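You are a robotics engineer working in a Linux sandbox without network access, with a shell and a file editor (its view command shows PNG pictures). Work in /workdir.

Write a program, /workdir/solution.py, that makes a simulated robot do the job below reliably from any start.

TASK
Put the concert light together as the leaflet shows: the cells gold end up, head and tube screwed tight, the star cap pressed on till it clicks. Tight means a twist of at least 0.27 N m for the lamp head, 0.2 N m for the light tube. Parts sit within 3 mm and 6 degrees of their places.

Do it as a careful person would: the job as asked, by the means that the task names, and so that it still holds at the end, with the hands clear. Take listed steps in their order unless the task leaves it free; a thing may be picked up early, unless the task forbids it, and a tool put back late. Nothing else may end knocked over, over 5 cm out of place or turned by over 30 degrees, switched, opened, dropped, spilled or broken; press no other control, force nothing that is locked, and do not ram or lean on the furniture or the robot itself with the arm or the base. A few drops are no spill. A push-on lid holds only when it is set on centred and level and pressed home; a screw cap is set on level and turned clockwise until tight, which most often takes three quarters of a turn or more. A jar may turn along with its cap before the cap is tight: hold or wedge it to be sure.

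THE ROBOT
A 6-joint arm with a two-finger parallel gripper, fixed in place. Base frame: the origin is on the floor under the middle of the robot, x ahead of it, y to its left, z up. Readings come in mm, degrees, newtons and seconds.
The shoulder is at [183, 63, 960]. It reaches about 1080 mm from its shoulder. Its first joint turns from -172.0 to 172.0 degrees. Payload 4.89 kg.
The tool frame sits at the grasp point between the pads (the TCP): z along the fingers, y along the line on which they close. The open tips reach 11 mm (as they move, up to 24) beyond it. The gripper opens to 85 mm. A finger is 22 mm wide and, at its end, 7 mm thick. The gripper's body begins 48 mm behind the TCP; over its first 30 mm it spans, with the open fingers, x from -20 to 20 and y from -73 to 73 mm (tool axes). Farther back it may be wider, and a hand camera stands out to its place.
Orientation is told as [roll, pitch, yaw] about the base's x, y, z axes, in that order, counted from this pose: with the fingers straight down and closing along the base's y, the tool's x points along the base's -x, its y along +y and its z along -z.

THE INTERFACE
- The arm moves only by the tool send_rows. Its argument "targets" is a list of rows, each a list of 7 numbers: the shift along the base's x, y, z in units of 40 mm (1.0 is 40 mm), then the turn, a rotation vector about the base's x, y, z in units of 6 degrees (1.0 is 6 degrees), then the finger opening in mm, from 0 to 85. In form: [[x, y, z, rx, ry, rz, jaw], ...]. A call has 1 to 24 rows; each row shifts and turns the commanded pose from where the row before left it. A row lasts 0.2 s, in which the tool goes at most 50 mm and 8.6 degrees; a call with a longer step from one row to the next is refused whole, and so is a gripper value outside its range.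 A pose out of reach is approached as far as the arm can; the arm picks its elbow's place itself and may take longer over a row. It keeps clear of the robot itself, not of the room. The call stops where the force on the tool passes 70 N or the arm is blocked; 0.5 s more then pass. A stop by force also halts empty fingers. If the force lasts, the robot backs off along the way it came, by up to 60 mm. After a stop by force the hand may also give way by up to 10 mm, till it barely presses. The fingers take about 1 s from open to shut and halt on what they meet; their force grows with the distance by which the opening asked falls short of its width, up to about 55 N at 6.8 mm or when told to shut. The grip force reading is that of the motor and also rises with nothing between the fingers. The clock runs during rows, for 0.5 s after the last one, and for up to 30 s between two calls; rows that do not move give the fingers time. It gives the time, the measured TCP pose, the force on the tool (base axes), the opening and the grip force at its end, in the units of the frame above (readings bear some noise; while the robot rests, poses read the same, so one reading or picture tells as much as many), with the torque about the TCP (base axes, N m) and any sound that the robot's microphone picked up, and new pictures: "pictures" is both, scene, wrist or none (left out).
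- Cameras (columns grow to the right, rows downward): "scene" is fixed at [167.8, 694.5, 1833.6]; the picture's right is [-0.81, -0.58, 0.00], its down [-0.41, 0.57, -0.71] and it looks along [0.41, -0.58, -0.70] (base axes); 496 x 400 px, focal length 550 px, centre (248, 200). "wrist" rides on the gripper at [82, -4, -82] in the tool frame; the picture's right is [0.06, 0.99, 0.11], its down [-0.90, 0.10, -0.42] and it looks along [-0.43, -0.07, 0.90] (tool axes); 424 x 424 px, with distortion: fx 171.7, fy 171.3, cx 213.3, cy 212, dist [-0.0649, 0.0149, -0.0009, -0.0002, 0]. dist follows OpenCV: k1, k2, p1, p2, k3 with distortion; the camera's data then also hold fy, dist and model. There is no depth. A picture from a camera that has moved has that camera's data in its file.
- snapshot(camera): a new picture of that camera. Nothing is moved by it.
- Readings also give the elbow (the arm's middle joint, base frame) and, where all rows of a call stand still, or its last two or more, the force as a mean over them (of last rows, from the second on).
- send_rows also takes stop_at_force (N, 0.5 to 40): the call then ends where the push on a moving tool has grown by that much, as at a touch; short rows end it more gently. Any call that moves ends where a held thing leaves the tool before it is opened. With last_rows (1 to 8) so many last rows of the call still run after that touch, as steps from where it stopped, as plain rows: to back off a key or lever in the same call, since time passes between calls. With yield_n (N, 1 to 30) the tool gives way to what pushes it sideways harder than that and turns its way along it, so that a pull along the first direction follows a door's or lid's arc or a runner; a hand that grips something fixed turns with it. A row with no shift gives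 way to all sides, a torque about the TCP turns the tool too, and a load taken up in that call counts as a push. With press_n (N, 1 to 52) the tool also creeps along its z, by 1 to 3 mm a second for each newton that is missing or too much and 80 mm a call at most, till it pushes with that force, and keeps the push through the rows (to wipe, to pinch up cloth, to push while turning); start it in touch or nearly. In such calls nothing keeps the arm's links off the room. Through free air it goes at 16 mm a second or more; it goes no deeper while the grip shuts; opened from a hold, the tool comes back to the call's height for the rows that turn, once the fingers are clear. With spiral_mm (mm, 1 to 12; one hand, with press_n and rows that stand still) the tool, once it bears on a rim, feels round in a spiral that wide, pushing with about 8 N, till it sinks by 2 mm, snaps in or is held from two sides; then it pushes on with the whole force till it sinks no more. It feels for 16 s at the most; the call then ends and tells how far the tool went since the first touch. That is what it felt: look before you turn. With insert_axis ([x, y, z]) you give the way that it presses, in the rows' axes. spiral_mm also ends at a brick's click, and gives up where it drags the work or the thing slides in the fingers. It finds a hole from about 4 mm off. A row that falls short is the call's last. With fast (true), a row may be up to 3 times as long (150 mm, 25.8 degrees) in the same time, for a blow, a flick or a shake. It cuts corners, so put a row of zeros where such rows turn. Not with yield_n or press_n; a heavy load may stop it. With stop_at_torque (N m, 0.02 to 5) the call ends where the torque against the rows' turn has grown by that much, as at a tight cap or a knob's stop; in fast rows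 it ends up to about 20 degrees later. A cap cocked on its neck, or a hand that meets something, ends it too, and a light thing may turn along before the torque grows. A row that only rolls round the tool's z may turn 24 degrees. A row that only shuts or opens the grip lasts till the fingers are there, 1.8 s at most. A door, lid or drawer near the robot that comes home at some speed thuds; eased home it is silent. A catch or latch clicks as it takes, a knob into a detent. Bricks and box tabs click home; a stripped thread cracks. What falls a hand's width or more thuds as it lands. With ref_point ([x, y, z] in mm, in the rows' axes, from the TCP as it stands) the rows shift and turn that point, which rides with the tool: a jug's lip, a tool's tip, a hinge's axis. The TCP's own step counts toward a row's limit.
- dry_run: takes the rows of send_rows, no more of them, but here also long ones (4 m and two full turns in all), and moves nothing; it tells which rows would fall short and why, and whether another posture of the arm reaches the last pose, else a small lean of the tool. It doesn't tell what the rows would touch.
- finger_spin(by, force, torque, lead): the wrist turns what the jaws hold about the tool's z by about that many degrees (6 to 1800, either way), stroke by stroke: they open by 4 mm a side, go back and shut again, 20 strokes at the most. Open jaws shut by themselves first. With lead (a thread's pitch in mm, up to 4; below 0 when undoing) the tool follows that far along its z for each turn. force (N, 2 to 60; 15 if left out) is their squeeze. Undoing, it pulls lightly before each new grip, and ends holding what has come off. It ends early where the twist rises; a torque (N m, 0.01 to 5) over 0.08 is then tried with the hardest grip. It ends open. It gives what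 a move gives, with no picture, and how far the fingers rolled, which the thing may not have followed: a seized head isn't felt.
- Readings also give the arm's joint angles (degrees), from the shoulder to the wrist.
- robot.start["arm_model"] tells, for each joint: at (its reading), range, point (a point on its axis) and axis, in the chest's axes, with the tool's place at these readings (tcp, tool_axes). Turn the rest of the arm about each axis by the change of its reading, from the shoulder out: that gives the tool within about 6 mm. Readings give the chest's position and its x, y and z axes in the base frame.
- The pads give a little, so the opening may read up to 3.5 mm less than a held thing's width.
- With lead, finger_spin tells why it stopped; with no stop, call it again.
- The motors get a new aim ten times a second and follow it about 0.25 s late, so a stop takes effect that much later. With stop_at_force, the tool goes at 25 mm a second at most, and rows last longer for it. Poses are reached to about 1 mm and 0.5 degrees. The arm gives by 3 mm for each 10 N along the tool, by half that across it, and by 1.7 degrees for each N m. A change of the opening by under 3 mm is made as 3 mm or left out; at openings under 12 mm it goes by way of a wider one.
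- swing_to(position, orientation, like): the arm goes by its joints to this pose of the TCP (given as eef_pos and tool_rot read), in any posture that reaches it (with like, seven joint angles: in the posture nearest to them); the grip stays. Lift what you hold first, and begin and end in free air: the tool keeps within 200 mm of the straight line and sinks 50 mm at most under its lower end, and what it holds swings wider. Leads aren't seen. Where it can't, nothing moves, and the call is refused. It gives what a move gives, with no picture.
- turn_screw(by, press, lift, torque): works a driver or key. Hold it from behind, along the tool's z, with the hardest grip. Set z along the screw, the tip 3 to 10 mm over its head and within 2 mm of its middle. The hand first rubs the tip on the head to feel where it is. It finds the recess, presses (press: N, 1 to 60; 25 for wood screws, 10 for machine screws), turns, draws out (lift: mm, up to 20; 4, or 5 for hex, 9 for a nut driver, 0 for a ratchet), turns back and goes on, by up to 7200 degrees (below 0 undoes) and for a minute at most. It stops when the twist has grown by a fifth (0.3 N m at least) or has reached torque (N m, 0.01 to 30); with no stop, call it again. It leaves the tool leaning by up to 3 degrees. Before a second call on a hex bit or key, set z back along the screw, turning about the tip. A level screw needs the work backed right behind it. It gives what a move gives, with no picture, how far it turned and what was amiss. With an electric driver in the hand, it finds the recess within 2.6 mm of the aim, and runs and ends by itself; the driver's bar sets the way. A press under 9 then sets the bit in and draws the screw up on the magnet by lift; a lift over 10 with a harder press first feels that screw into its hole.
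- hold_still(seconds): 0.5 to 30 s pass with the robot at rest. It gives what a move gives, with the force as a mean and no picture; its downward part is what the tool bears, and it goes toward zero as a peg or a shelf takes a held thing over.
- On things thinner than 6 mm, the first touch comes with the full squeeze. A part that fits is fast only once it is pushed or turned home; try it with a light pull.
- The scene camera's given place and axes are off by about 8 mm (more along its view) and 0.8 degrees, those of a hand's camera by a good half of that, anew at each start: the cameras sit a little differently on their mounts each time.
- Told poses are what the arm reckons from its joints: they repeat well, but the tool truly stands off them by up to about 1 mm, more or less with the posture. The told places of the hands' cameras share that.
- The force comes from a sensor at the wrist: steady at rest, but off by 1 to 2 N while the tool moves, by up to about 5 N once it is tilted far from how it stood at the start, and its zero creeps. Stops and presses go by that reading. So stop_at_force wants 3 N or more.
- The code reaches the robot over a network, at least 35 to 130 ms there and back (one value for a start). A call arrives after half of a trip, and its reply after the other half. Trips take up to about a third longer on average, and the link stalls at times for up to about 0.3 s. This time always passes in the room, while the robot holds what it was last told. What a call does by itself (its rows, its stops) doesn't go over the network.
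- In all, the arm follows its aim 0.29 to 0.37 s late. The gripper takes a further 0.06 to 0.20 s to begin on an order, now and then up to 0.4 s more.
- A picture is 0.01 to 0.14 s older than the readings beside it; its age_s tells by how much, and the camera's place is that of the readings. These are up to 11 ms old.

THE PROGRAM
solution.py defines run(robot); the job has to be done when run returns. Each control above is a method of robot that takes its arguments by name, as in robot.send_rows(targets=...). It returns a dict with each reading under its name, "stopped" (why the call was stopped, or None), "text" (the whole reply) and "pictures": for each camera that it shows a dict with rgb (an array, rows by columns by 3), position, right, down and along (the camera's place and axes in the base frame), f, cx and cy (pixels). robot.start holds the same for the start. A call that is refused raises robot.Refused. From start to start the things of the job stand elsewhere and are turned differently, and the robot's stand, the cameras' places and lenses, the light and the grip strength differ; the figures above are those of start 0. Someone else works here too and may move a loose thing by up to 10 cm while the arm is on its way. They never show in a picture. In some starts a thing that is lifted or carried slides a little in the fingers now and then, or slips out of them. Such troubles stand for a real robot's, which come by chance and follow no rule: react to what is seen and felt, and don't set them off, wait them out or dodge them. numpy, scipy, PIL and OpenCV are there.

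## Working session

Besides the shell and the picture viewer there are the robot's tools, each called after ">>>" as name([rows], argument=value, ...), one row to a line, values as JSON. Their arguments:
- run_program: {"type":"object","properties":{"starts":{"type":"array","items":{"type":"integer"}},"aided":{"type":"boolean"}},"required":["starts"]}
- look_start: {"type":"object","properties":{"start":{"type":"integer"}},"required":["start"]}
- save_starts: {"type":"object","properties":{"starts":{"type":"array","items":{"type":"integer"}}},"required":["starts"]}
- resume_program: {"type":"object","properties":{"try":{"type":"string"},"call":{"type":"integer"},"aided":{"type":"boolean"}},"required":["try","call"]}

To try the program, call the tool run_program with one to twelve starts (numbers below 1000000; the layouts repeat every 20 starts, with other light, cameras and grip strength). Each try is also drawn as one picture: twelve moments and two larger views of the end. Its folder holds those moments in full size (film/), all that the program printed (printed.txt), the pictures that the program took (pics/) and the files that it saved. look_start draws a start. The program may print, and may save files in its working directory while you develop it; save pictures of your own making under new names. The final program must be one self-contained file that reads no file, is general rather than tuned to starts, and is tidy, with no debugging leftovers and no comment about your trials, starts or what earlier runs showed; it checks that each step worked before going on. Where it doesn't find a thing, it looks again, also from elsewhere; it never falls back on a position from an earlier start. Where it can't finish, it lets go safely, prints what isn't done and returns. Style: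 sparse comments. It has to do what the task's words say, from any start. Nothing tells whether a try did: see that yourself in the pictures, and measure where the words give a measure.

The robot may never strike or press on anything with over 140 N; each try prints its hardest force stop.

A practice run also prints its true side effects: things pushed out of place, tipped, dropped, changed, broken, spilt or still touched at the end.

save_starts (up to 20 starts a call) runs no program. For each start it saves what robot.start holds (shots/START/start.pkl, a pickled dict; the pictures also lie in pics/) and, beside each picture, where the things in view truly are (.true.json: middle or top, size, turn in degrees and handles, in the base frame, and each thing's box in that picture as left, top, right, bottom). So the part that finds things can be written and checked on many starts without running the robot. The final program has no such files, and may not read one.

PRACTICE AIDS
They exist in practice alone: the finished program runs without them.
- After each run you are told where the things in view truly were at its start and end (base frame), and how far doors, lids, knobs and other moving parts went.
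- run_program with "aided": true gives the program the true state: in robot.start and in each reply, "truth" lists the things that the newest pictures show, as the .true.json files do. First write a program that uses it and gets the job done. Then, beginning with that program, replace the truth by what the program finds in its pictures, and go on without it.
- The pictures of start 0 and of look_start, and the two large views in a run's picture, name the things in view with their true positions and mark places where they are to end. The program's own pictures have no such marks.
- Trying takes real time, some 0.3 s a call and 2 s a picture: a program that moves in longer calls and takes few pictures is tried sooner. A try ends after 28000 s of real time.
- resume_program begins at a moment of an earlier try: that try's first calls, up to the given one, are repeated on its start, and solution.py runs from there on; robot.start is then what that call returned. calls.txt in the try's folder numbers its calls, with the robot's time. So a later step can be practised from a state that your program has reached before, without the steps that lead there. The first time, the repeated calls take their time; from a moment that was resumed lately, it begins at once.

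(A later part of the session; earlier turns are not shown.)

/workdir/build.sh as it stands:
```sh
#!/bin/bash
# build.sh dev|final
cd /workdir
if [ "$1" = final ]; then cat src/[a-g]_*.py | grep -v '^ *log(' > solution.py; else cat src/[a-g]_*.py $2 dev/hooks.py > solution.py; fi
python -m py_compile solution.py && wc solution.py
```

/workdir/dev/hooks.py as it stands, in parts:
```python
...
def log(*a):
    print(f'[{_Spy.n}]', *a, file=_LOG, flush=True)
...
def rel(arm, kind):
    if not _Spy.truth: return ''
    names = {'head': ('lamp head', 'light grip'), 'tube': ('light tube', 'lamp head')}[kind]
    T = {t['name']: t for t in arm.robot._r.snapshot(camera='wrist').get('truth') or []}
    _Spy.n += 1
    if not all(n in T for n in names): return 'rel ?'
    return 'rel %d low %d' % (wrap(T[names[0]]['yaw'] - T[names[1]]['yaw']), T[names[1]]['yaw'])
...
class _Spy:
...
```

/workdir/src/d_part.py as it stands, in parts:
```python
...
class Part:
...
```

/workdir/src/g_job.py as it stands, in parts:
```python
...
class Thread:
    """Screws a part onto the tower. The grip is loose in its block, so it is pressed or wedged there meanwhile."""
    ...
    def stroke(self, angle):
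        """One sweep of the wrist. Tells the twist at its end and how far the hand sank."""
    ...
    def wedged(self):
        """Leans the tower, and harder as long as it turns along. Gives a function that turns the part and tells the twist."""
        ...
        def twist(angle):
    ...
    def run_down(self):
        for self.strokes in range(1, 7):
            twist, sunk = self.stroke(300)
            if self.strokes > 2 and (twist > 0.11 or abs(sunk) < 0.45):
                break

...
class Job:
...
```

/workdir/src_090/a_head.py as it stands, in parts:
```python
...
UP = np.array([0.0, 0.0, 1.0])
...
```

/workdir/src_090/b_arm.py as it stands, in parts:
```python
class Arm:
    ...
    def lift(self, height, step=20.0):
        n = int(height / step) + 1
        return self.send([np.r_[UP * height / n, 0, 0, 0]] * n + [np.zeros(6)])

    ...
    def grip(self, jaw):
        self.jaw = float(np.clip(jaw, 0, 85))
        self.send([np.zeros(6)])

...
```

```bash
cd /workdir; cat dev/tw.py; python dev/tw.py 091 | cut -c1-330
```

```text
import sys,re,glob
for d in sorted(sum([glob.glob(f'/workdir/runs/{a}*') for a in sys.argv[1:]],[])):
    print('==',d.split('/')[-1]); line=''
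    for l in open(d+'/log.txt'):
        l=l.replace('np.float64',''); w=l.split()
        if len(w)<2: continue
        if w[1]=='placed' and w[2] in('head','tube'):
            print(line); line=f'{w[0]} {w[2]} {w[4] if len(w)>4 else ""}: '
        elif w[1]=='stroke': line+=('>' if w[3]=='300' else '<')
        elif w[1]=='wedge': line+=' W'
        elif w[1]=='twist' and w[2]!='-12': line+=' %s%s:%d'%('r' if w[2][0]=='-' else '', (int(w[7])%120 if len(w)>7 and w[7]!='?' else ''), round(100*float(w[3])))
        elif w[1]=='spin': line+=' '+' '.join(w[1:])
        elif w[1]=='SETBACK': line+=' !'+l.strip()
    print(line)
== 091_start0

[272] head -31: >>>>> W 9:6 6:17 3:26 1:37 r4:8 r7:2 W<<<<<< spin 51 true [38.0]
[488] head 123: >>>>> W 45:1 42:5 39:17 36:25 35:34 r37:8 r39:3 W<<<<<< spin -45 true [-59.0]
[752] head -92: >>>>> W 69:13 67:20 66:43 r67:-7 r71:-21 68:23 66:41 65:64 66:59 r67:1 r69:-8 W<<<<<< spin -39 true [-33.0]
[982] head 152: >>>>> W 73:10 71:15 69:32 r71:-21 r74:-18 71:20 69:32 69:49 69:56 r70:-4 r73:-15 W<<<<<< spin -12 true [-10.0]
[1203] head -62: >>>>> W 98:1 96:15 94:18 91:26 89:42 r92:9 r96:3 W<<<<<< spin 44 true [17.0]
[1421] head 107: >>>>> W 23:14 20:20 18:30 r22:0 r27:-5 W<<<<<< spin -52 true [54.0]
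[1636] head -6: >>>>> W 34:-3 32:13 29:16 26:29 24:40 r27:9 r31:4 W<<<<<< spin 45 true [-40.0]
[1851] head -154: >>>>> W 1:6 118:9 117:11 115:15 114:25 112:37 r115:11 r118:-2 W<<<<<< spin -35 true [-15.0]
[2069] head 3: >>>>> W 44:0 41:6 39:17 37:25 34:36 r37:9 r40:-1 W<<<<<< spin 11 true [8.0]
[2291] head 166: >>>>> W 82:3 79:10 77:13 76:15 75:25 73:32 r77:9 r79:-3 W<<<<<< spin 59 true [37.0]
[2520] head -34: >>>>> W 4:14 0:20 118:26 116:18 116:22 114:23 113:34 r116:8 r0:-2 W<<<<<< spin -30 true [59.0]
[2753] head 113: >>>>> W 30:7 27:13 25:14 23:16 21:22 20:28 19:37 r22:9 r25:-1 W<<<<<< spin -46 true [-32.0]
[2981] head -29: >>>>> W 7:15 3:22 1:36 r3:9 r7:0 W<<<<<< spin -19 true [3.0]
[3197] head 104: >>>>> W 19:4 17:8 15:9 15:11 13:21 10:28 8:44 7:51 6:37 5:34 5:31 5:37 3:45 ![3362] SETBACK the rod does not sit in its place
[3423] tube 48: >>>>> W 93:16 91:16 87:18 87:30 87:47 87:42 87:35 87:28 87:34 87:50
== 091_start19

[263] head -87: >>>> W 11:-2 8:1 5:12 3:16 1:31 r4:4 r7:-1 W<<<<< spin 48 true [24.0]
[459] head 79: >>>> W 51:36 r55:-11 r58:-11 W<<<<< spin -59 true [-56.0]
[648] head -43: >>>> W 45:5 42:13 40:19 38:15 38:15 37:17 35:27 34:32 r37:8 r41:2 W<<<<< spin -37 true [-29.0]
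[857] head 90: >>>> W 62:56 r65:-11 r69:-12 W<<<<< spin 30 true [11.0]
[1049] head -105: >>>> W 113:-1 111:1 108:10 106:20 103:30 r107:6 r110:2 W<<<<< spin 58 true [38.0]
[1241] head 39: >>>> W 11:13 10:18 7:31 r11:9 r13:5 W<<<<< spin -39 true [-41.0]
[1442] head -70: >>>> W 22:11 19:19 17:27 16:31 r20:8 r21:3 W<<<<< spin 2 true [1.0]
[1639] head 73: >>>> W 42:10 40:17 40:22 38:28 36:37 r39:11 r42:5 W<<<<< spin -60 true [43.0]
[1834] head -127: >>>> W 85:8 82:19 80:23 79:23 78:24 77:19 77:19 77:19 76:19 74:29 74:26 73:33 r75:11 r78:1 W<<<<< spin -49 true [-47.0]
[2053] head 9: >>>> W 102:11 99:20 96:25 95:31 r97:11 r100:4 W<<<<< spin -32 true [-9.0]
[2245] head -106: >>>> W 106:9 103:18 100:23 98:32 r100:8 r103:4 W<<<<< spin 48 true [36.0]
[2447] head 67: >>>> W 40:9 36:15 34:24 32:23 32:27 31:31 r34:12 r37:4 W<<<<< spin -54 true [-42.0]
[2638] head -177: >>>> W 36:7 32:15 29:22 27:31 r29:9 r33:2 W<<<<< spin 4 true [1.0]
[2831] head -14: >>>> W 76:3 74:8 70:14 68:19 67:26 66:30 64:36 62:34 61:32 61:29 60:25 59:28 58:38 56:45 54:44
[3016] tube 107: >>>> W 81:9 81:6 80:11 80:21 81:28 81:24 80:18 80:25 81:40 81:40 80:35 80:23 80:30 80:46
== 091_start2

[295] head 75: >>>>> W 88:3 85:10 82:14 81:23 79:27 77:29 76:28 75:27 75:31 r78:10 r82:3 W<<<<<< spin -56 true [41.0]
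[527] head -118: >>>>> W 11:-1 7:9 4:14 4:20 1:29 119:33 r3:12 r5:4 W<<<<<< spin -56 true [-15.0]
[752] head 64: >>>>>> W 82:5 82:3 82:12 79:22 76:23 74:28 72:32 r72:-5 r74:-10 W<<<<<<< spin -44 true [-8.0]
[999] head 105: >>>>>> W 110:6 107:13 105:24 102:28 101:39 r104:10 r107:6 W<<<<<<< spin 57 true [-45.0]
[1235] head 131: >>>>>> W 15:4 14:6 14:7 11:16 9:26 8:31 r11:8 r13:3 W<<<<<<< spin -42 true [34.0]
[1465] head -143: >>>>>> W 101:3 97:13 96:19 94:16 93:13 92:22 90:20 89:24 87:33 r90:11 r94:0 W<<<<<<< spin 34 true [4.0]
[1709] head 102: >>>>>> W 104:16 101:21 99:20 99:15 99:16 98:13 97:18 97:20 97:28 96:29 95:34 r97:15 r100:5 W<<<<<<< spin 49 true [7.0]
[1950] head 137: >>>>>> W 22:7 20:13 17:22 16:30 13:39 r17:15 r20:9 W<<<<<<< spin -50 true [34.0]
[2200] head 156: >>>>>> W 39:5 37:8 34:14 32:16 32:26 29:34 r32:9 r35:6 W<<<<<<< ![2425] SETBACK the head did not come off>>>>> W 43:5 43:5 41:7 38:12 38:15 37:10 35:21 34:23 32:24 30:32 r33:11 r35:0 W<<<<<< spin 39 true [57.0]
[2692] head -65: >>>>> W 72:11 70:20 67:27 65:28 61:27 61:26 60:28 60:26 60:23 60:27 60:35 r60:-3 r61:-4 W<<<<<< spin 24 true [-7.0]
[2936] head 152: >>>>> W 40:-2 39:6 35:16 33:16 32:28 29:37 r32:17 r35:7 W<<<<<< spin -57 true [-49.0]
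[3157] head -102: >>>>>> W 22:3 20:1 21:6 17:13 15:19 15:25 12:32 r15:8 r18:3 W<<<<<<< spin -55 true [50.0]
[3421] head -56: >>>>>> W 80:7 81:9 78:17 77:14 76:20 74:14 72:20 71:27 69:35 r69:-6 r70:-21 70:23 69:33 69:41 69:47 69:42 70:34 69:26 69:20 r69:-2 r69:-13 W<<<<<<< spin 56 true [49.0]
[3694] head -3: >>>>>> W 117:19 114:24 113:32 r115:11 r118:6 W<<<<<<< spin -38 true [29.0]
[3958] head -55: >>>>> W 80:1 81:13 79:19 76:27 73:30 69:30 r69:0 r72:-14 W<<<<<< spin 54 true [-29.0]
[4175] head 113: >>>>> W 118:5 115:8 116:6 113:14 112:20 109:27 107:31 r110:11 r113:3 W<<<<<< spin -55 true [39.0]
[4414] head -36: >>>>> W 98:-1 96:4 93:5 91:11 88:14 86:26 84:31 r87:7 r90:1 W<<<<<< spin -24 true [-11.0]
[4635] head 65: >>>>>> W 83:2 82:3 82:14 79:23 77:27 75:30 71:33 r71:-2 r73:-13 W<<<<<<< spin 29 true [-10.0]
[4895] head 147: >>>>>> W 24:19 21:30 r24:8 r27:5 W<<<<<<< spin -48 true [19.0]
[5165] head 177: >>>>> W 75:11 73:12 71:20 69:19 66:24 64:27 63:35 r63:-8 r63:-11 W<<<<<< spin 47 true [-57.0]
[5407] head -3: >>>>>> W 0:8 119:7 119:15 116:24 113:37 r117:9 r0:4 W<<<<<<< spin -37 true [-18.0]
[5672] head 10: >>>>> W 19:-3 17:2 15:8 14:6 12:13 10:23 8:29 7:30 5:39 4:47 3:41 3:40 2:28 2:24 1:22 2:23 1:24> W 1:7 2:12 118:22 117:30 116:32 114:41 114:40 113:34 113:33 113:25 112:25 112:27 112:24> W 113:2 112:10 112:14 110:23 109:36 108:42 106:42 107:35 106:35 106:30 106:21 106:13 106:8> W 106:3 107:7 106:8 105:21 104:25 10
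[6616] head 133: >>>>>> W 13:11 14:9 11:21 9:29 8:32 r11:9 r13:4 W<<<<<<< spin -37 true [44.0]
[6871] head 170: >>>>>> W 66:14 64:26 62:24 58:29 55:29 54:34 r55:3 r55:-6 W<<<<<<< spin -44 true [46.0]
[7159] head -63: >>>>> W 74:8 74:9 72:13 69:18 67:16 67:26 64:29 62:31 r62:-4 r63:-6 W<<<<<< spin -56 true [-32.0]
[7380] head 138: >>>>> W 24:7 21:13 17:17 15:23 14:28 12:31 r16:8 r18:4 W<<<<<< ![7585] SETBACK the head did not come off
== 091_start3
 ![18] SETBACK found no free way for the arm ![38] SETBACK found no free way for the arm ![58] SETBACK found no free way for the arm ![78] SETBACK found no free way for the arm ![98] SETBACK found no free way for the arm
== 091_start4

[269] head -83: >>>> W 42:-1 40:-1 38:4 36:10 34:22 32:30 r35:7 r37:-1 W<<<<< spin -4 true [-6.0]
[471] head 60: >>>>> W 69:29 65:31 r68:-30 r72:-26 69:28 65:25 63:75 ![589] SETBACK the rod has moved ![615] SETBACK the rod has moved ![641] SETBACK the rod has moved
[738] tube -73: >>>>> W 64:10 61:4 60:2 59:8 57:31 54:24 51:39 52:46
== 091_start6
 ![18] SETBACK found no free way for the arm
[314] head -180: >>> W 12:6 9:10 8:11 7:10 6:13 6:17 4:28 2:26 1:19 1:17 2:22 0:34 r2:6 r6:-1 W<<<< spin -45 true [-44.0]
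[497] head -160: >>> W 31:1 28:2 27:5 25:8 23:11 21:20 19:28 17:34 r20:12 r23:5 W<<<< spin -59 true [-58.0]
[675] head -139: >>> W 62:15 58:20 55:26 51:3 47:15 44:26 42:32 r45:2 r48:-2 W<<<< spin 52 true [43.0]
[851] head -110: >>>> W 79:26 77:26 76:82 r78:-22 r79:-12 77:45 77:62 r78:-18 r82:-26 79:29 76:50 77:58 ![967] SETBACK the rod has moved ![990] SETBACK the rod has moved ![1013] SETBACK the rod has moved ![1036] SETBACK the rod has moved ![1059] SETBACK the rod has moved
== 091_start8
 ![57] SETBACK the arm was stopped on its way (stopped in row 14: the held thing left the tool; the commanded pose is now the measured one)
[357] head -84: >>>>> W 76:1 73:9 71:17 68:26 67:30 r70:3 r73:1 W<<<<<< spin 45 true [34.0]
[577] head 63: >>>>> W 101:8 99:10 98:13 97:11 96:15 94:26 92:37 r96:11 r98:3 W<<<<<< spin -57 true [58.0]
[800] head -162: >>>>> W 117:6 115:8 114:14 113:17 111:26 110:33 r113:9 r116:5 W<<<<<< spin -45 true [-42.0]
[1038] head 88: >>>>> W 10:0 7:7 5:14 4:24 1:33 r4:10 r7:4 W<<<<<< spin -17 true [-12.0]
[1264] head -138: >>>>> W 21:16 18:18 16:16 15:18 16:18 13:25 11:34 r13:16 r16:-3 W<<<<<< spin 44 true [19.0]
[1492] head 29: >>>>> W 73:32 r74:-3 r77:-7 W<<<<<< spin -60 true [49.0]
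[1707] head -87: >>>>> W 64:9 61:16 58:19 56:15 55:16 55:14 54:17 52:23 50:33 r52:13 r56:5 W<<<<<< spin -33 true [-36.0]
[1944] head 41: >>>>> W 83:14 81:21 78:28 77:35 r81:8 r83:4 W<<<<<< spin -8 true [-7.0]
[2190] head 176: >>>>> W 100:4 97:17 94:31 r97:7 r100:1 W<<<<<< spin 50 true [17.0]
[2400] head -8: >>>>> W 40:13 37:19 34:21 33:19 32:17 31:21 30:25 29:43 r32:15 r35:7 W<<<<<< spin 40 true [24.0]
[2648] head -123: >>>>> W 38:-3 35:-1 33:2 30:13 27:15 24:22 22:33 r25:14 r29:7 W<<<<<< spin 56 true [52.0]
[2871] head 2: >>>>> W 34:12 30:18 28:27 26:22 26:20 25:12 25:16 23:25 21:36 r24:12 r27:-1 W<<<<<< spin -30 true [-31.0]
[3112] head 135: >>>>> W 60:22 60:33 r62:-7 r65:-6 W<<<<<< spin -13 true [-7.0]
[3327] head 31: >>>>> W 67:0 65:1 63:7 61:10 59:11 57:18 54:33 53:27 52:16 52:13 51:25 49:21 47:34 46:39 45:22> W 45:11 44:15 44:19 43:16 41:23 38:36 36:35 35:36 35:17 36:16 34:27 32:42 30:42
[3617] tube -145: >>>>> W 21:30 21:40 21:32 21:21 21:16 21:33 21:34 21:36
== 091_start9
 ![18] SETBACK found no free way for the arm
[325] head -177: >>>> W 36:1 33:1 30:11 28:19 25:27 22:40 r25:10 r29:4 W<<<<< spin -58 true [35.0]
[531] head -131: >>>> W 78:19 76:16 75:16 76:32 r78:-18 r80:-26 79:17 77:20 76:47 76:54 r76:-7 r78:-23 76:24 75:55 76:49 ![655] SETBACK the rod has moved ![685] SETBACK the rod has moved
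[786] tube -174: >>>> W 33:34 33:40 32:28 33:44
```

```bash
cd /workdir && ls runs/070_start14 | grep -v pkl; grep -rl "turned back" runs --include=*.txt --include=*.json | head; for d in runs/05[3-9]_* runs/0[678]?_*; do echo "== $d $(wc -l < $d/moves.txt) calls"; sed 's/np.float64//g; s/array//g' $d/log.txt | grep -v "spot\|still\|in hand\|found\|gripped\|cpu\|sunk\|inspect\|bearings" | tail -2 | cut -c1-200; done
```

```text
calls.txt
film
film.png
log.txt
moves.txt
pics
printed.txt
solution.py
== runs/053_start14 260 calls
[287]    tighten -1 lean 7.2 F [-11.  13.  40.] tw [(-0.33), (-0.38), (-0.43)] rel -113 low 34
[291]    tighten -1 lean 7.2 F [-14.  11.  37.] tw [(-0.46), (-0.52), (-0.49)] rel -109 low 39
== runs/054_start1 57 calls
[74] undo -0.06 851.9 rel -166 low 18
[76] undo -0.07 852.1 rel -137 low 19
== runs/055_start1 57 calls
[75] undo -0.05 850.7 rel -165 low 24
[77] undo -0.04 850.6 rel -136 low 25
== runs/056_start1 21 calls
[3] begin rel -63 low 82
[31] plain 50 -30 -0.06 z50.9 -34/83 | -0.07 z51.0 -4/83 | -0.08 z51.0 26/83 | -0.06 z51.1 56/83 | -0.05 z51.1 85/84 | -0.04 z51.2 115/84 | -0.07 z51.2 146/84 | -0.07 z51.1 174/85 | -0.06 z51.1 -156/8
== runs/057_start14 98 calls
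[100] wedged 12 12 0.44 l9.9 -123/-122 | 0.45 l10.4 -124/-129 | 0.67 l10.1 -125/-136 | 0.50 l10.3 -126/-140 after rel -122 low -143
[128] plain 50 -30 -0.24 z44.7 -116/-125 | -0.33 z44.5 -115/-97 | -0.33 z44.1 -114/-68 | -0.37 z43.6 -113/-40 | -0.28 z42.9 -109/-15 | -0.37 z42.2 -107/13 | -0.37 z42.1 -105/41 | -0.43 z41.0 -104/69 |
== runs/058_start14 149 calls
[171] plain 30 30 0.01 z53.7 -88/88 | 0.01 z53.3 -118/88 | 0.02 z53.1 -147/87 | 0.03 z53.2 -177/87 | 0.03 z53.1 154/86 | 0.01 z52.8 124/86 | -0.01 z52.7 95/85 | 0.04 z52.6 65/85 | 0.03 z52.5 36/84 | 0
[201] plain 40 30 0.06 z53.5 -24/84 | 0.04 z53.3 -54/84 | 0.12 z53.2 -83/83 | 0.25 z53.3 -87/57 | 0.27 z53.3 -89/29 | 0.27 z53.2 -89/-1 | 0.27 z53.1 -90/-30 | 0.24 z53.0 -91/-59 | 0.26 z52.8 -91/-89 |
== runs/059_start14 162 calls
[177] wedged 30 12 0.55 l7.6 -88/137 | 0.61 l8.4 -88/133 | 0.51 l8.1 -89/131 | 0.79 l7.6 -89/131 after rel -89 low 130
[207] wedged 30 12 0.13 l7.7 -88/118 | 0.45 l8.2 -88/117 | 0.83 l8.0 -89/117 | 0.55 l7.7 -89/117 after rel -89 low 117
== runs/059_start6 161 calls
[174] wedged 30 12 0.78 l9.8 8/149 | 0.76 l9.6 7/149 | 0.63 l9.3 7/149 | 0.72 l9.0 7/149 after rel 8 low 149
[206] wedged 30 12 0.75 l10.7 8/150 | 0.79 l11.1 7/150 | 0.76 l11.1 8/149 | 0.68 l10.7 8/149 after rel 8 low 149
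== runs/060_start14 318 calls
[371] wedged 30 12 0.35 l8.6 -100/145 | 0.50 l9.0 -105/139 | 0.53 l9.8 -106/133 | 0.42 l9.9 -106/128 after rel -102 low 124
[402] wedged 30 12 0.38 l9.5 -105/120 | 0.65 l10.3 -110/116 | 0.49 l10.2 -112/110 | 0.35 l10.2 -112/104 after rel -109 low 101
== runs/060_start6 311 calls
[351] wedged 30 12 0.26 l11.5 -5/150 | 0.43 l11.5 -7/147 | 0.48 l11.6 -12/144 | 0.37 l11.4 -12/139 after rel -5 low 133
[386] wedged 30 12 0.28 l11.7 -10/131 | 0.48 l11.3 -14/128 | 0.45 l11.6 -15/123 | 0.36 l11.4 -16/117 after rel -11 low 114
== runs/061_start14 44 calls
[38] plain 8 15 0.04 z53.3 -47/-97 | 0.04 z53.0 -61/-98 | 0.04 z53.1 -63/-111 | 0.08 z53.0 -63/-126 | 0.05 z53.1 -64/-140 | 0.09 z53.2 -64/-155 | 0.08 z53.2 -65/-169 | 0.04 z53.2 -65/176 | 0.05 z53.2 
[67] plain 30 -30 -0.08 z53.1 -41/92 | -0.06 z53.1 -11/92 | -0.00 z53.1 18/93 | -0.05 z53.3 48/93 | -0.03 z53.4 78/93 | -0.07 z53.4 107/94 | -0.03 z53.5 138/94 | -0.03 z53.4 167/95 | -0.06 z53.4 -163/
== runs/062_start14 103 calls
[100] wedged 30 -12 -0.07 l6.8 -19/120 | -0.05 l8.0 -6/120 | -0.03 l9.2 6/120 | 0.05 l10.1 19/120 after rel 17 low 120
[128] plain 30 -30 -0.06 z48.0 45/121 | -0.05 z48.1 74/122 | -0.06 z48.2 104/122 | -0.07 z48.2 135/122 | -0.02 z48.2 165/122 | -0.06 z47.9 -165/122 | -0.05 z48.1 -136/123 | -0.06 z48.0 -106/123 | -0.0
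== runs/063_start14 89 calls
[79] plain 18 100 0.16 z52.2 -87/102 | 0.15 z51.9 -89/4 | 0.09 z51.8 -89/-96
[111] wedged 30 12 0.76 l7.9 -89/-98 | 0.75 l8.7 -89/-98 | 0.90 l8.2 -89/-98 | 0.71 l8.1 -89/-98 after rel -89 low -98
== runs/064_start14 41 calls
[16] plain 52 100 0.26 z48.8 -81/-139 | 0.30 z39.7 -85/131 | 0.19 z26.9 -87/50
[51] wedged 30 12 0.41 l9.6 -94/47 | 0.56 l9.9 -98/44 | 0.54 l10.3 -101/40 | 0.41 l9.8 -101/34 after rel -94 low 28
== runs/065_start1 182 calls
[194] plain 45 30 0.28 z51.9 -118/-147 | 0.24 z51.9 -118/-177 | 0.28 z51.8 -118/153 | 0.35 z51.9 -119/124 | 0.24 z51.9 -119/94
[224] wedged 8 12 0.73 l7.0 -124/88 | 0.67 l7.0 -127/80 | 0.87 l7.0 -129/70 | 0.68 l6.8 -131/60 after rel -124 low 52
== runs/066_start14 169 calls
[169] plain 20 30 0.15 z51.9 -88/66
[192] probe 4:888.6 4:888.6 13:888.6 31:888.5 49:888.2 31:888.3 15:888.4 4:888.5 rel -89 low 66
== runs/067_start14 167 calls
[169] plain 20 30 0.07 z52.8 -102/13
[190] probe 4:888.4 4:888.4 15:888.3 28:888.2 49:888.3 30:888.3 15:888.4 4:888.5 rel -102 low 13
== runs/068_start1 317 calls
[362] plain 15 75 0.08 z52.7 -80/66 | 0.11 z52.5 -81/-8
[391] wedged 8 8 0.18 l7.0 -88/-9 | 0.25 l7.1 -92/-12 | 0.39 l7.1 -96/-16 | 0.59 l7.9 -100/-20 after rel -91 low -29
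== runs/069_start7 321 calls
[368] plain 15 75 0.02 z60.5 -150/62 | 0.09 z60.4 -158/-5
[395] wedged 8 8 0.62 l5.4 -163/-6 | 1.06 l6.0 -164/-11 | 0.91 l6.4 -164/-17 | 1.08 l6.4 -164/-25 after rel -164 low -28
== runs/070_start14 229 calls
[260] rock 48 -25: -0.28 -82 | 40: 0.20 -97 | 30: 0.30 -99 | -25: -0.28 -83 | 40: 0.26 -99 | 30: 0.22 -99 z 832.0
[291] wedged 12 12 0.28 l7.5 -103/177 | 0.62 l8.3 -108/171 | 0.45 l8.2 -112/164 | 0.62 l8.3 -114/155 after rel -110 low 149
== runs/071_start14 98 calls
[101] wedged 12 12 0.93 l7.2 -58/170 | 0.86 l7.1 -58/169 | 0.77 l7.2 -58/169 | 1.10 l7.2 -59/169 after rel -59 low 168
[124] rock 30 -5: -0.08 -58 | -5: -0.13 -58 | -5: -0.17 -58 | 5: 0.11 -58 | 5: 0.15 -58 | 5: 0.16 -58 | 5: 0.15 -58 | 5: 0.11 -58 z 852.5
== runs/072_start14 224 calls
[240] wedged 10 12 0.22 l9.4 -138/-72 | 0.48 l10.3 -138/-79 | 0.63 l10.1 -139/-82 after rel -138 low -82
[264] rock 30 -5: -0.12 -138 | -5: -0.12 -138 | -5: -0.10 -138 | 5: 0.18 -138 | 5: 0.09 -138 | 5: 0.23 -137 | 5: 0.23 -138 | 5: 0.16 -138 z 848.0
== runs/073_start14 92 calls
[95] wedged 12 -12 -0.01 l7.2 35/156 | -0.04 l7.1 47/156 | -0.04 l7.2 59/156 | -0.05 l7.8 72/156 after rel 72 low 155
[112] plain 30 -30 -0.00 z52.7 101/156 | -0.02 z52.8 130/157 | -0.01 z52.8 160/157 | -0.03 z52.8 -171/158 | -0.03 z52.9 -141/158
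== runs/074_start14 98 calls
[101] wedged 12 -12 -0.03 l7.4 -38/120 | -0.02 l7.4 -26/120 | -0.01 l8.3 -13/120 | -0.04 l8.7 -1/120 after rel -2 low 120
[118] plain 30 -30 -0.04 z48.6 28/121 | -0.03 z48.7 56/122 | -0.06 z48.8 87/122 | -0.07 z48.8 115/123 | -0.08 z48.9 146/123
== runs/075_start14 101 calls
[102] wedged 12 -12 0.02 l7.9 -7/155 | -0.07 l7.8 4/156 | 0.00 l8.9 17/156 | -0.07 l9.2 29/156 after rel 29 low 155
[121] plain 30 -30 -0.01 z52.6 58/156 | -0.05 z52.6 87/157 | -0.02 z52.7 116/158 | -0.08 z52.9 146/158 | -0.08 z52.9 176/158
== runs/076_start14 91 calls
[94] wedged 12 -12 -0.03 l6.9 61/-94 | -0.04 l7.1 73/-94 | -0.03 l8.0 86/-94 | -0.04 l8.1 98/-94 after rel 98 low -95
[111] plain 30 -30 -0.06 z52.5 128/-95 | -0.07 z52.6 157/-94 | -0.06 z52.8 -174/-93 | -0.05 z52.8 -144/-93 | -0.06 z52.9 -115/-92
== runs/077_start14 27 calls
[3] begin rel -138 low -92
[34] rock 36 -8: -0.21 -138 | -8: -0.22 -138 | 8: 0.21 -138 | 8: 0.23 -138 | 8: 0.29 -138 | -8: -0.13 -138 | -8: -0.21 -137 | -8: -0.19 -136 | 8: 0.27 -137 | 8: 0.21 -138 z 852.0
== runs/078_start14 26 calls
[3] begin rel -135 low -47
[33] rock 36 -8: -0.18 -134 | -8: -0.20 -133 | 8: 0.18 -134 | 8: 0.27 -134 | 8: 0.19 -134 | -8: -0.10 -134 | -8: -0.18 -133 | -8: -0.23 -133 | 8: 0.18 -133 | 8: 0.23 -133 z 853.2
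== runs/079_start14 23 calls
[3] begin rel -128 low -1
[30] rock 36 -8: -0.24 -127 | -8: -0.31 -127 | 8: 0.15 -127 | 8: 0.23 -127 | 8: 0.27 -128 | -8: -0.16 -127 | -8: -0.20 -126 | -8: -0.26 -126 | 8: 0.20 -126 | 8: 0.25 -127 z 852.5
== runs/080_start14 7 calls
== runs/081_start14 7 calls
[2] [ 175.1  343.7 1532. ] [ 0.53 -0.45 -0.72]
== runs/082_start14 3 calls
[5] None [ 0.43  7.45 -2.63]
[8] None [-0.17  8.04 -3.94]
== runs/083_start14 309 calls
[265] rod ceiling 3:843.9 5:843.7 13:843.6 5:843.7 3:843.8 | 3:843.8 6:843.8 10:843.6 7:843.7 3:843.8
[309] thread 3:855.1 8:855.1 10:855.1 8:855.1 3:855.1 | 4:855.0 8:855.0 11:854.9 8:855.0 4:855.0
== runs/084_start14 400 calls
[488] curve 8 1.3 -13:1 -16:3 -20:2 -24:1 -28:2 -32:2 -36:4 -40:0 after rel -41 low -114
[528] curve 8 1.3 -44:1 -48:2 -52:2 -56:6 -60:2 -64:0 -68:4 -72:3 -76:3 -79:8 after rel -80 low -115
== runs/085_start14 196 calls
[216] curve 8 1.3 -87:-26 -86:-27 -85:-27 -82:-27 -80:-26 -78:-22 -74:-2 -70:-11 -65:12 -61:0 -57:0 -53:6 -49:2 -45:-3 after rel -45 low -96
[270] curve 8 1.3 -50:5 -54:0 -58:3 -62:9 -66:12 -70:17 -73:23 -78:12 -80:16 -81:32 -84:33 -85:34 -87:34 -89:75 -89:78 -88:91 after rel -89 low -97
== runs/086_start14 195 calls
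[213] curve 8 1.3 -56:-14 -56:-30 -54:-27 -53:-32 -51:-29 -49:-29 -44:-20 -41:-20 -36:-14 -32:-8 -28:-2 -24:-1 -20:-4 -16:-3 after rel -16 low -96
[269] curve 8 1.3 -19:5 -23:6 -27:4 -31:4 -35:12 -39:17 -43:21 -47:24 -48:27 -50:28 -52:31 -54:32 -56:32 -58:32 -58:73 -58:74 after rel -58 low -99
== runs/087_start14 1136 calls
[1173]  placed 150 z 853.4 end 62 mod 62 total 808 -78:101 -78:93 -78:98 -78:84 -78:82 -78:78 -78:61 -78:121 -78:75
[1322]  placed 130 z 854.3 end 62 mod 62 total 788 -98:104 -98:109 -98:95 -98:72 -98:68 -98:82 -98:66 -98:108 -98:108
== runs/088_start14 1087 calls
[1076]  placed 83 z 853.5 end -98 mod 22 total 901 -18:7 -12:5 -7:15 -1:22 3:29 8:43 12:40 15:31 17:27
[1240]  placed 96 z 863.0 end -88 mod 32 total 904 -16:18 -10:26 -4:33 1:20 5:22 8:16 11:18 15:22 19:37
== runs/089_start14 1919 calls
[1750]  placed 119 z 854.5 end -47 mod 73 total 886 1:93 1:97 0:107 1:94 0:69 1:100 0:30 1:90 0:95 1:95 1:52 1:53
[2121]  placed 98 z 853.3 end -117 mod 3 total 935 22:23 25:33 32:44 34:42 35:26 39:52 42:52 45:45 48:40 49:46 52:35 55:58
```

```bash
cd /workdir && cat mk.sh && sed -n 1,60p dev/x_lib.py && sed 's/np.float64//g; s/array//g' runs/091_start4/log.txt | grep -n "placed head\|still\|rod" | cut -c1-200; sed -n 266,272p runs/091_start4/calls.txt | cut -c1-200
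```

```text
#!/bin/bash
cd /workdir; cat dev/x_lib.py - > dev/x.py; ./build.sh dev dev/x.py


def setup(robot, s, kind='head'):
    job = Job(robot); arm = job.arm
    r = Part(kind, UP, UP, s).radius
    foot = arm.p - UP * (TIPS[kind][0] * s + 3 + reach_of_tips(2 * r))
    job.room.table = foot[2] - (82 if kind == 'head' else 116) * s
    part = Part(kind, foot, UP, s)
    arm.grip(55)
    _Spy.truth = robot.snapshot(camera='wrist')['truth']
    log('begin', rel(arm, kind))
    return job, arm, part


def plain(job, part, press, angle, n, rate=10):
    arm = job.arm
    zero = job.regrip(part, arm.square(part.foot) + 150 * np.sign(angle))
    arm.press(press)
    out = []
    for _ in range(n):
        arm.roll(angle, rate, press_n=press)
        out.append('%.2f z%.1f %s' % ((zero[1] - arm.torque) @ arm.R[:, 2], arm.p[2] % 100, rel(arm, part.kind).replace('rel ', '').replace(' low ', '/')))
    log('plain', press, angle, ' | '.join(out))
    arm.ease(zero[0])


def wedged(job, part, press, angle, n, moment=1.0):
    arm = job.arm
    pivot = np.r_[part.foot[:2], job.room.table + 18]
    zero = job.regrip(part, arm.square(part.foot) + 90)
    home, side = arm.p, heading(arm.q[5] + 70)
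    out = []
    for _ in range(n):
        for _ in range(14):
            wedge = np.cross(arm.p - pivot, zero[0] - arm.force) / 1000 + zero[1] - arm.torque
            if wedge @ np.cross(UP, side) > moment or norm(arm.q[3:5]) > 10:
                break
            arm.send([np.r_[0, 0, 0, np.cross(UP, side) * 0.8], np.zeros(6)], ref_point=list(pivot - arm.p), press_n=press)
        arm.roll(angle, 3, press_n=press)
        out.append('%.2f l%.1f %s' % ((zero[1] - arm.torque) @ arm.R[:, 2], norm(arm.q[3:5]), rel(arm, part.kind).replace('rel ', '').replace(' low ', '/')))
    arm.move(pose(home, arm.q[5]), step=4)
    arm.ease(zero[0])
    log('wedged', press, angle, ' | '.join(out), 'after', rel(arm, part.kind))


def zs(robot):
    T = robot.snapshot(camera='wrist')['truth']
    return [(t['name'][:7], t['centre'], t['foot_top_z'], t['tilt']) for t in T if t['name'] in ('lamp head', 'light grip', 'slim cell')]


def pull(job, part, h=8):
    arm = job.arm
    zero = job.regrip(part, arm.square(part.foot))
    log('before', zs(arm.robot))
    arm.lift(h, 2)
    log('pulled', arm.feel()[0] - zero[0], zs(arm.robot))
    arm.lower(h + 2); arm.ease(zero[0])


def put_head(job):
6:[31]    spot ['rod'] [((1.33), ([574.6,  34.1, 793.1]), ([0., 0., 1.])), ((0.33), ([580.4,  33.3, 771. ]), ([-0.69,  0.72,  0.  ]))]
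14:[51]    still [-0.35 -1.4   0.  ] 0.47 [0.71]
15:[55]    still [-0.31 -0.86  0.  ] 0.5 [0.68]
24:[96]    still [0.11 0.05 0.  ] 0.5 [0.76]
25:[101]    still [0.04 0.03 0.  ] 0.47 [0.74]
38:[143]    still [0.15 0.32 0.  ] 0.53 [0.75]
39:[146]    still [0.09 0.3  0.  ] 0.5 [0.76]
52:[190]    still [ 0.11 -0.    0.  ] 0.53 [0.75]
53:[193]    still [0.23 0.29 0.  ] 0.51 [0.75]
66:[244]    still [-0.09 -0.07  0.  ] 0.57 [0.62]
67:[249]    still [-0.31  0.07  0.  ] 0.47 [0.81]
72:[269]    placed head rel -83 low -99
101:[471]    placed head rel 60 low 144
117:[583]    spot ['rod'] [((1.33), ([574.6,  33.9, 792.6]), ([0., 0., 1.]))]
118:[583] found rod err [-0.4  0.9 -1.4] tilt 0
119:[586]    still [-1.37  0.3   0.  ] 0.46 [0.89]
120:[589]    still [-2.74  0.33  0.  ] 0.55 [0.85]
121:[589] SETBACK the rod has moved
122:[600]    inspect rod [ 0.33 -0.42 -0.8 ] spin 0 0.13 -0.0 err [   4.3 -194.4  113.9] tilt 0
123:[609]    spot ['rod'] [((1.3), ([574.3,  33.9, 792. ]), ([0., 0., 1.]))]
124:[609] found rod err [-0.7  0.9 -2. ] tilt 0
125:[612]    still [ 0.72 -0.1   0.  ] 0.45 [0.87]
126:[615]    still [-2.76  0.42  0.  ] 0.54 [0.84]
127:[615] SETBACK the rod has moved
128:[626]    inspect rod [ 0.22 -0.46 -1.61] spin 0 0.13 -0.0 err [   4.2 -194.5  113.1] tilt 0
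129:[635]    spot ['rod'] [((1.33), ([574.4,  34.1, 793.1]), ([0., 0., 1.]))]
130:[635] found rod err [-0.6  1.1 -0.9] tilt 0
131:[638]    still [-1.45 -0.05  0.  ] 0.46 [0.89]
132:[641]    still [-2.74  0.15  0.  ] 0.54 [0.84]
133:[641] SETBACK the rod has moved
134:[652]    inspect rod [ 0.61 -0.38 -0.79] spin 0 0.13 -0.0 err [   4.5 -194.4  113.9] tilt 0
135:[661]    spot ['rod'] [((1.35), ([574.4,  34.1, 793.4]), ([0., 0., 1.]))]
136:[661] found rod err [-0.6  1.1 -0.6] tilt 0
137:[664]    still [-1.51 -0.03  0.  ] 0.45 [0.88]
138:[668]    still [-2.05 -0.15  0.  ] 0.55 [0.83]
139:[669]    gripped rod 16.0 of 15.8 [-0.44 -0.3  94.74] [ 0.  0. -1.]
140:[675]    in hand rod [0.05 0.1  2.78] 0.88 err [-0.1  0.6 -0.4] tilt 1
141:[678]    in hand rod [ 0.02  0.06 -0.64] 0.9 err [0.1 0.6 2.4] tilt 0
142:[686]    sunk rod 8.1 of 10.3 off [ 0.08 -0.13]
143:[687]    placed rod 
146:[702]    inspect rod [ 0.27 -0.37  0.85] spin 0 0.41 0.89 err [-0.3  0.8 -0.4] tilt 0
147:[702] DONE mount rod
150:[714]    still [0.02 0.21 0.  ] 0.6 [0.6]
151:[717]    still [-0.16  0.7   0.  ] 0.57 [0.63]
175:[863]    still [-0.04 -0.26  0.  ] 0.71 [0.82]
176:[866]    still [-0.02 -0.06  0.  ] 0.7 [0.82]
266 414.0 s hold_still
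267 415.8 s send_rows
268 417.1 s send_rows
269 417.1 s snapshot
270 418.0 s send_rows
271 420.2 s send_rows
272 421.7 s send_rows
```

```bash
cd /workdir && sed 's/np.float64//g; s/array//g' runs/091_start3/log.txt | head; tail -5 runs/091_start3/moves.txt | cut -c1-200; grep -h "^\[[0-9]*\] table" runs/091_*/log.txt; grep -h "inspect rod" runs/091_*/log.txt; grep -h "pressed to" runs/091_start0/log.txt; ls -l --time-style=full-iso runs/091_*/log.txt runs/091_*/000_*.pkl | awk '{print $7,$9}'; grep -h cpu runs/091_*/log.txt
```

```text
[18] SETBACK found no free way for the arm
[38] SETBACK found no free way for the arm
[58] SETBACK found no free way for the arm
[78] SETBACK found no free way for the arm
[98] SETBACK found no free way for the arm
[100] DONE <lambda> cell 1
[100] cpu 7
94 prepare.survey 116.9 [768.1, -137.6, 1130.1] [-0.1, 0.0, 0.2] F [0.2, -0.1, 0.1] T [0.01, 0.03, -0.01] o 85.2 
96 prepare.survey.travel.move.follow 120.3 [718.9, -407.9, 1130.0] [-0.1, 0.0, 0.2] F [0.4, -0.1, 0.1] T [-0.02, 0.05, -0.01] o 85.2 
97 prepare.survey 122.1 [718.5, -408.3, 1129.8] [-0.1, 0.0, 0.2] F [0.4, 0.0, -0.1] T [-0.01, 0.07, 0.0] o 85.2 
99 withdraw.grip 124.1 [718.6, -408.2, 1129.8] [-0.1, 0.0, 0.2] F [0.0, 0.0, -0.3] T [-0.01, 0.02, 0.0] o 85.2 
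100 withdraw.lift 126.2 [718.9, -408.4, 1179.3] [-0.1, 0.0, 0.2] F [0.1, 0.4, -0.1] T [-0.06, 0.02, -0.03] o 85.2 
[21] table 732.1 736.5
[21] table 756.0 749.1
[21] table 748.1 736.0
[21] table 748.1 741.1
[41] table 748.0 734.6
[21] table 748.0 740.1
[41] table 740.0 737.8
[3362]    inspect rod [-0.02 -0.04 -2.22] spin 0 0.43 0.91 err [-1.3  0.3 -1.7] tilt 0
[3373]    inspect rod [-0.65  0.4   0.12] spin 0 0.4 0.9 err [-1.7  0.5  0.6] tilt 0
[3388]    inspect rod [-0.12 -0.18 -1.9 ] spin 0 0.44 0.91 err [-1.4  0.1 -1.4] tilt 0
[2983]    inspect rod [-0.5   0.24 -1.01] spin 0 0.53 0.95 err [ 0.3  0.3 -1.9] tilt 0
[600]    inspect rod [ 0.33 -0.42 -0.8 ] spin 0 0.13 -0.0 err [   4.3 -194.4  113.9] tilt 0
[626]    inspect rod [ 0.22 -0.46 -1.61] spin 0 0.13 -0.0 err [   4.2 -194.5  113.1] tilt 0
[652]    inspect rod [ 0.61 -0.38 -0.79] spin 0 0.13 -0.0 err [   4.5 -194.4  113.9] tilt 0
[702]    inspect rod [ 0.27 -0.37  0.85] spin 0 0.41 0.89 err [-0.3  0.8 -0.4] tilt 0
[978]    inspect rod [-0.04 -0.82  2.5 ] spin 0 0.12 0.0 err [130.9 -79.8 111.9] tilt 0
[1001]    inspect rod [-0.13 -0.8   4.1 ] spin 0 0.1 0.0 err [130.8 -79.6 113.5] tilt 0
[1024]    inspect rod [ 0.63 -2.95  1.57] spin 0 0.13 0.0 err [131.4 -81.9 110.9] tilt 0
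[1047]    inspect rod [ 0.8  -2.19 -0.19] spin 0 0.13 0.0 err [131.5 -81.  109.2] tilt 0
[3572]    inspect rod [0.64 0.09 0.13] spin 0 0.54 0.89 err [0.5 0.6 0.2] tilt 0
[666]    inspect rod [1.64 1.94 2.93] spin 0 0.14 0.0 err [  72.4 -171.3  110.6] tilt 0
[696]    inspect rod [0.96 0.03 0.25] spin 0 0.14 0.0 err [  71.6 -173.1  107.9] tilt 0
[746]    inspect rod [0.63 0.18 0.76] spin 0 0.41 0.87 err [ 0.8  1.3 -0.6] tilt 0
[116]    pressed to 1.2 [-0.8  0.4 14.3]
[161]    pressed to 1.0 [-0.4  0.  12.1]
[210]    pressed to 0.9 [ 0.  -0.6 12.3]
[3352]    pressed to -0.1 [-0.4  0.3 12.4]
[3378]    pressed to 0.0 [ 0.1 -0.4 12.1]
[3610]    pressed to 0.8 [-2.8  1.6 51.4]
09:44:06.861274963 runs/091_start0/000_prepare.survey.pkl
11:18:26.598491522 runs/091_start0/log.txt
09:44:09.116362776 runs/091_start19/000_prepare.survey.pkl
11:14:27.850481452 runs/091_start19/log.txt
09:44:24.932767948 runs/091_start2/000_prepare.survey.pkl
13:12:35.267665086 runs/091_start2/log.txt
09:44:07.050269738 runs/091_start3/000_prepare.survey.pkl
09:45:25.238256110 runs/091_start3/log.txt
09:44:06.412559132 runs/091_start4/000_prepare.survey.pkl
10:04:56.438305509 runs/091_start4/log.txt
09:44:25.388997885 runs/091_start6/000_prepare.survey.pkl
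10:10:21.646319226 runs/091_start6/log.txt
09:44:24.471689589 runs/091_start8/000_prepare.survey.pkl
11:23:56.486505436 runs/091_start8/log.txt
09:44:26.711162960 runs/091_start9/000_prepare.survey.pkl
10:04:54.006305406 runs/091_start9/log.txt
[3620] cpu 43
[3181] cpu 40
[7587] cpu 56
[100] cpu 7
[902] cpu 32
[1061] cpu 31
[3774] cpu 49
[932] cpu 36
```

```bash
cd /workdir && cat > dev/x_lib.py <<'E'


def setup(robot, s, table):
    job = Job(robot); arm = job.arm
    _Spy.truth = robot.snapshot(camera='wrist')['truth']
    g = [t for t in _Spy.truth if t['name'] == 'light grip'][0]
    job.room.table = table
    part = Part('head', np.r_[arm.p[:2], table + 82 * s], UP, s)
    log('begin', rel(arm, 'head'))
    return job, arm, part
E
./mk.sh <<'E'
def run(robot):
    job, arm, part = setup(robot, 1.03, 741.1)
    t = Thread(arm, job.room, part)
    t.run_down()
    with t.wedged() as twist:
        n = 0
        for _ in range(16):
            n += twist(4) > 0.42
            if n > 1: break
    arm.grip(60); log('released', rel(arm, 'head'))
    with t.wedged() as twist:
        for _ in range(3): twist(-12)
    t.stroke(-200)
    arm.grip(60); arm.lift(60); log('end', rel(arm, 'head'))
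E
```

```text
 1330  8091 66487 solution.py
```

>>> resume_program(try="091_start4", call=269, aided=true)

```text
start 4: the program ran to its end; ended at 591 s after 141 calls; force stops 0; side effects: wr head was turned back after it was tightened; picture: runs/092_start4/film.png
truly, at the start (base frame, mm): slim cell middle [601.0, 157.0, 768.0], turned -63.0 degrees; slim cell middle [592.0, 116.0, 768.0], turned 158.0 degrees; slim cell middle [584.0, 76.0, 768.0], turned -148.0 degrees; glitter rod middle [575.0, 33.0, 794.0], turned -150.0 degrees; lamp head middle [499.0, -201.0, 764.0], turned -130.0 degrees; light tube middle [372.0, -464.0, 758.0], turned 155.0 degrees; star cap middle [420.0, -197.0, 750.0], turned -168.0 degrees; light grip middle [578.0, -162.0, 791.0], turned -100.0 degrees
truly, at the end (base frame, mm): glitter rod middle [575.0, 33.0, 794.0], turned -150.0 degrees; lamp head middle [578.0, -163.0, 848.0], turned -115.0 degrees; light tube middle [450.0, -479.0, 797.0], turned 27.0 degrees; star cap middle [420.0, -197.0, 750.0], turned -168.0 degrees; light grip middle [578.0, -163.0, 791.0], turned -49.0 degrees; cell holder middle [588.0, 96.0, 752.0], turned -102.0 degrees; leaflet middle [887.0, -157.0, 879.0], turned -109.0 degrees
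```

```bash
cd /workdir; cat runs/092*/log.txt
```

```text
[2] begin rel -83 low -99
[13]    stroke head 300 1.6 tw 0.04 rel -21 low -101
[29]    stroke head 300 1.3 tw 0.05 rel 41 low -103
[39]    stroke head 300 1.5 tw 0.05 rel 103 low -105
[50]    stroke head 300 0.9 tw 0.12 rel -73 low 132
[58]    wedge head 1.3
[70]      twist 4 -0.02 lean 7.3 rel -75 low 129 1.3
[72]      twist 4 0.01 lean 7.2 rel -77 low 127 1.3
[74]      twist 4 0.12 lean 7.3 rel -79 low 126 1.3
[77]      twist 4 0.17 lean 8.0 rel -82 low 125 1.3
[79]      twist 4 0.32 lean 7.9 rel -85 low 124 1.4
[81]      twist 4 0.38 lean 7.9 rel -87 low 122 1.5
[83]      twist 4 0.51 lean 7.8 rel -90 low 121 1.6
[85]      twist 4 0.39 lean 8.0 rel -90 low 118 1.6
[87]      twist 4 0.37 lean 8.1 rel -90 low 114 1.7
[89]      twist 4 0.29 lean 8.0 rel -90 low 110 1.8
[91]      twist 4 0.35 lean 8.1 rel -91 low 107 1.9
[94]      twist 4 0.46 lean 8.4 rel -93 low 105 2.0
[100] released rel -90 low 100
[106]    wedge head 1.3
[119]      twist -12 -0.07 lean 8.4 rel -80 low 102 1.3
[122]      twist -12 -0.18 lean 9.1 rel -73 low 107 1.3
[124]      twist -12 -0.31 lean 9.2 rel -65 low 111 1.3
[136]    stroke head -200 0.0 tw -0.18 rel -64 low -51
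[141] end rel -66 low -49
[141] cpu 1
```

```bash
cd /workdir && ./mk.sh <<'E'
def run(robot):
    job, arm, part = setup(robot, 1.03, 741.1)
    t = Thread(arm, job.room, part)
    t.run_down()
    with t.wedged() as twist:
        for _ in range(16):
            if twist(2) > 0.12: break
    arm.grip(60); log('released', rel(arm, 'head'))
    with t.wedged() as twist:
        for _ in range(3): twist(-12)
    t.stroke(-100)
    arm.grip(60); arm.lift(60); log('end', rel(arm, 'head'))
E
sed 's/np.float64//g; s/array//g' runs/091_start4/log.txt | sed -n 101,117p
```

```text
 1328  8083 66450 solution.py
[471]    placed head rel 60 low 144
[480]    stroke head 300 1.1 tw 0.02 rel 121 low 143
[491]    stroke head 300 1.2 tw 0.03 rel -179 low 142
[503]    stroke head 300 1.5 tw 0.03 rel -118 low 141
[514]    stroke head 300 0.5 tw 0.1 rel 74 low 9
[527]    stroke head 300 0.1 tw 0.1 rel 71 low 72
[537]    wedge head 1.3
[547]      twist 4 0.29 lean 5.2 rel 69 low 71 1.3
[550]      twist 4 0.31 lean 5.8 rel 65 low 71 1.4
[552]      twist -4 -0.3 lean 5.9 rel 68 low 71 1.5
[554]      twist -4 -0.26 lean 5.9 rel 72 low 71 1.5
[556]      twist 4 0.28 lean 6.0 rel 69 low 71 1.5
[558]      twist 4 0.25 lean 6.0 rel 65 low 71 1.6
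[560]      twist 4 0.75 lean 6.1 rel 63 low 70 1.7
[574]    inspect head [ 0.47 -0.04  0.21] spin 0 0.53 0.64 err [-0.   0.4  0. ] tilt 0
[574] DONE mount head
[583]    spot ['rod'] [((1.33), ([574.6,  33.9, 792.6]), ([0., 0., 1.]))]
```

>>> resume_program(try="091_start4", call=269, aided=true)

```text
start 4: the program ran to its end; ended at 572 s after 124 calls; force stops 0; side effects: wr head was turned back after it was tightened; picture: runs/093_start4/film.png
truly, at the start (base frame, mm): slim cell middle [601.0, 157.0, 768.0], turned -63.0 degrees; slim cell middle [592.0, 116.0, 768.0], turned 158.0 degrees; slim cell middle [584.0, 76.0, 768.0], turned -148.0 degrees; glitter rod middle [575.0, 33.0, 794.0], turned -150.0 degrees; lamp head middle [499.0, -201.0, 764.0], turned -130.0 degrees; light tube middle [372.0, -464.0, 758.0], turned 155.0 degrees; star cap middle [420.0, -197.0, 750.0], turned -168.0 degrees; light grip middle [578.0, -162.0, 791.0], turned -100.0 degrees
truly, at the end (base frame, mm): glitter rod middle [575.0, 33.0, 794.0], turned -150.0 degrees; lamp head middle [578.0, -163.0, 849.0], turned -180.0 degrees; light tube middle [450.0, -479.0, 797.0], turned 27.0 degrees; star cap middle [420.0, -197.0, 750.0], turned -168.0 degrees; light grip middle [578.0, -163.0, 791.0], turned 133.0 degrees; cell holder middle [588.0, 96.0, 752.0], turned -102.0 degrees; leaflet middle [887.0, -157.0, 879.0], turned -109.0 degrees
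```

```bash
cd /workdir; cat runs/093*/log.txt
```

```text
[2] begin rel -83 low -99
[11]    stroke head 300 1.2 tw 0.03 rel -21 low -101
[22]    stroke head 300 1.3 tw 0.05 rel 40 low -102
[33]    stroke head 300 1.8 tw 0.02 rel 102 low -105
[44]    stroke head 300 0.8 tw 0.14 rel -75 low 133
[52]    wedge head 1.3
[64]      twist 2 -0.03 lean 7.2 rel -73 low 128 1.3
[66]      twist 2 -0.02 lean 7.3 rel -74 low 127 1.3
[69]      twist 2 -0.0 lean 8.1 rel -75 low 126 1.3
[71]      twist 2 0.06 lean 8.1 rel -77 low 126 1.3
[73]      twist 2 0.11 lean 8.0 rel -78 low 125 1.3
[75]      twist 2 0.12 lean 7.9 rel -80 low 125 1.3
[77]      twist 2 0.16 lean 8.0 rel -81 low 124 1.3
[82] released rel -80 low 123
[89]    wedge head 1.3
[101]      twist -12 -0.13 lean 7.5 rel -71 low 126 1.3
[103]      twist -12 -0.19 lean 7.6 rel -61 low 128 1.3
[106]      twist -12 -0.17 lean 8.9 rel -50 low 129 1.3
[119]    stroke head -100 -0.1 tw -0.04 rel 47 low 133
[124] end rel 47 low 133
[124] cpu 0
```

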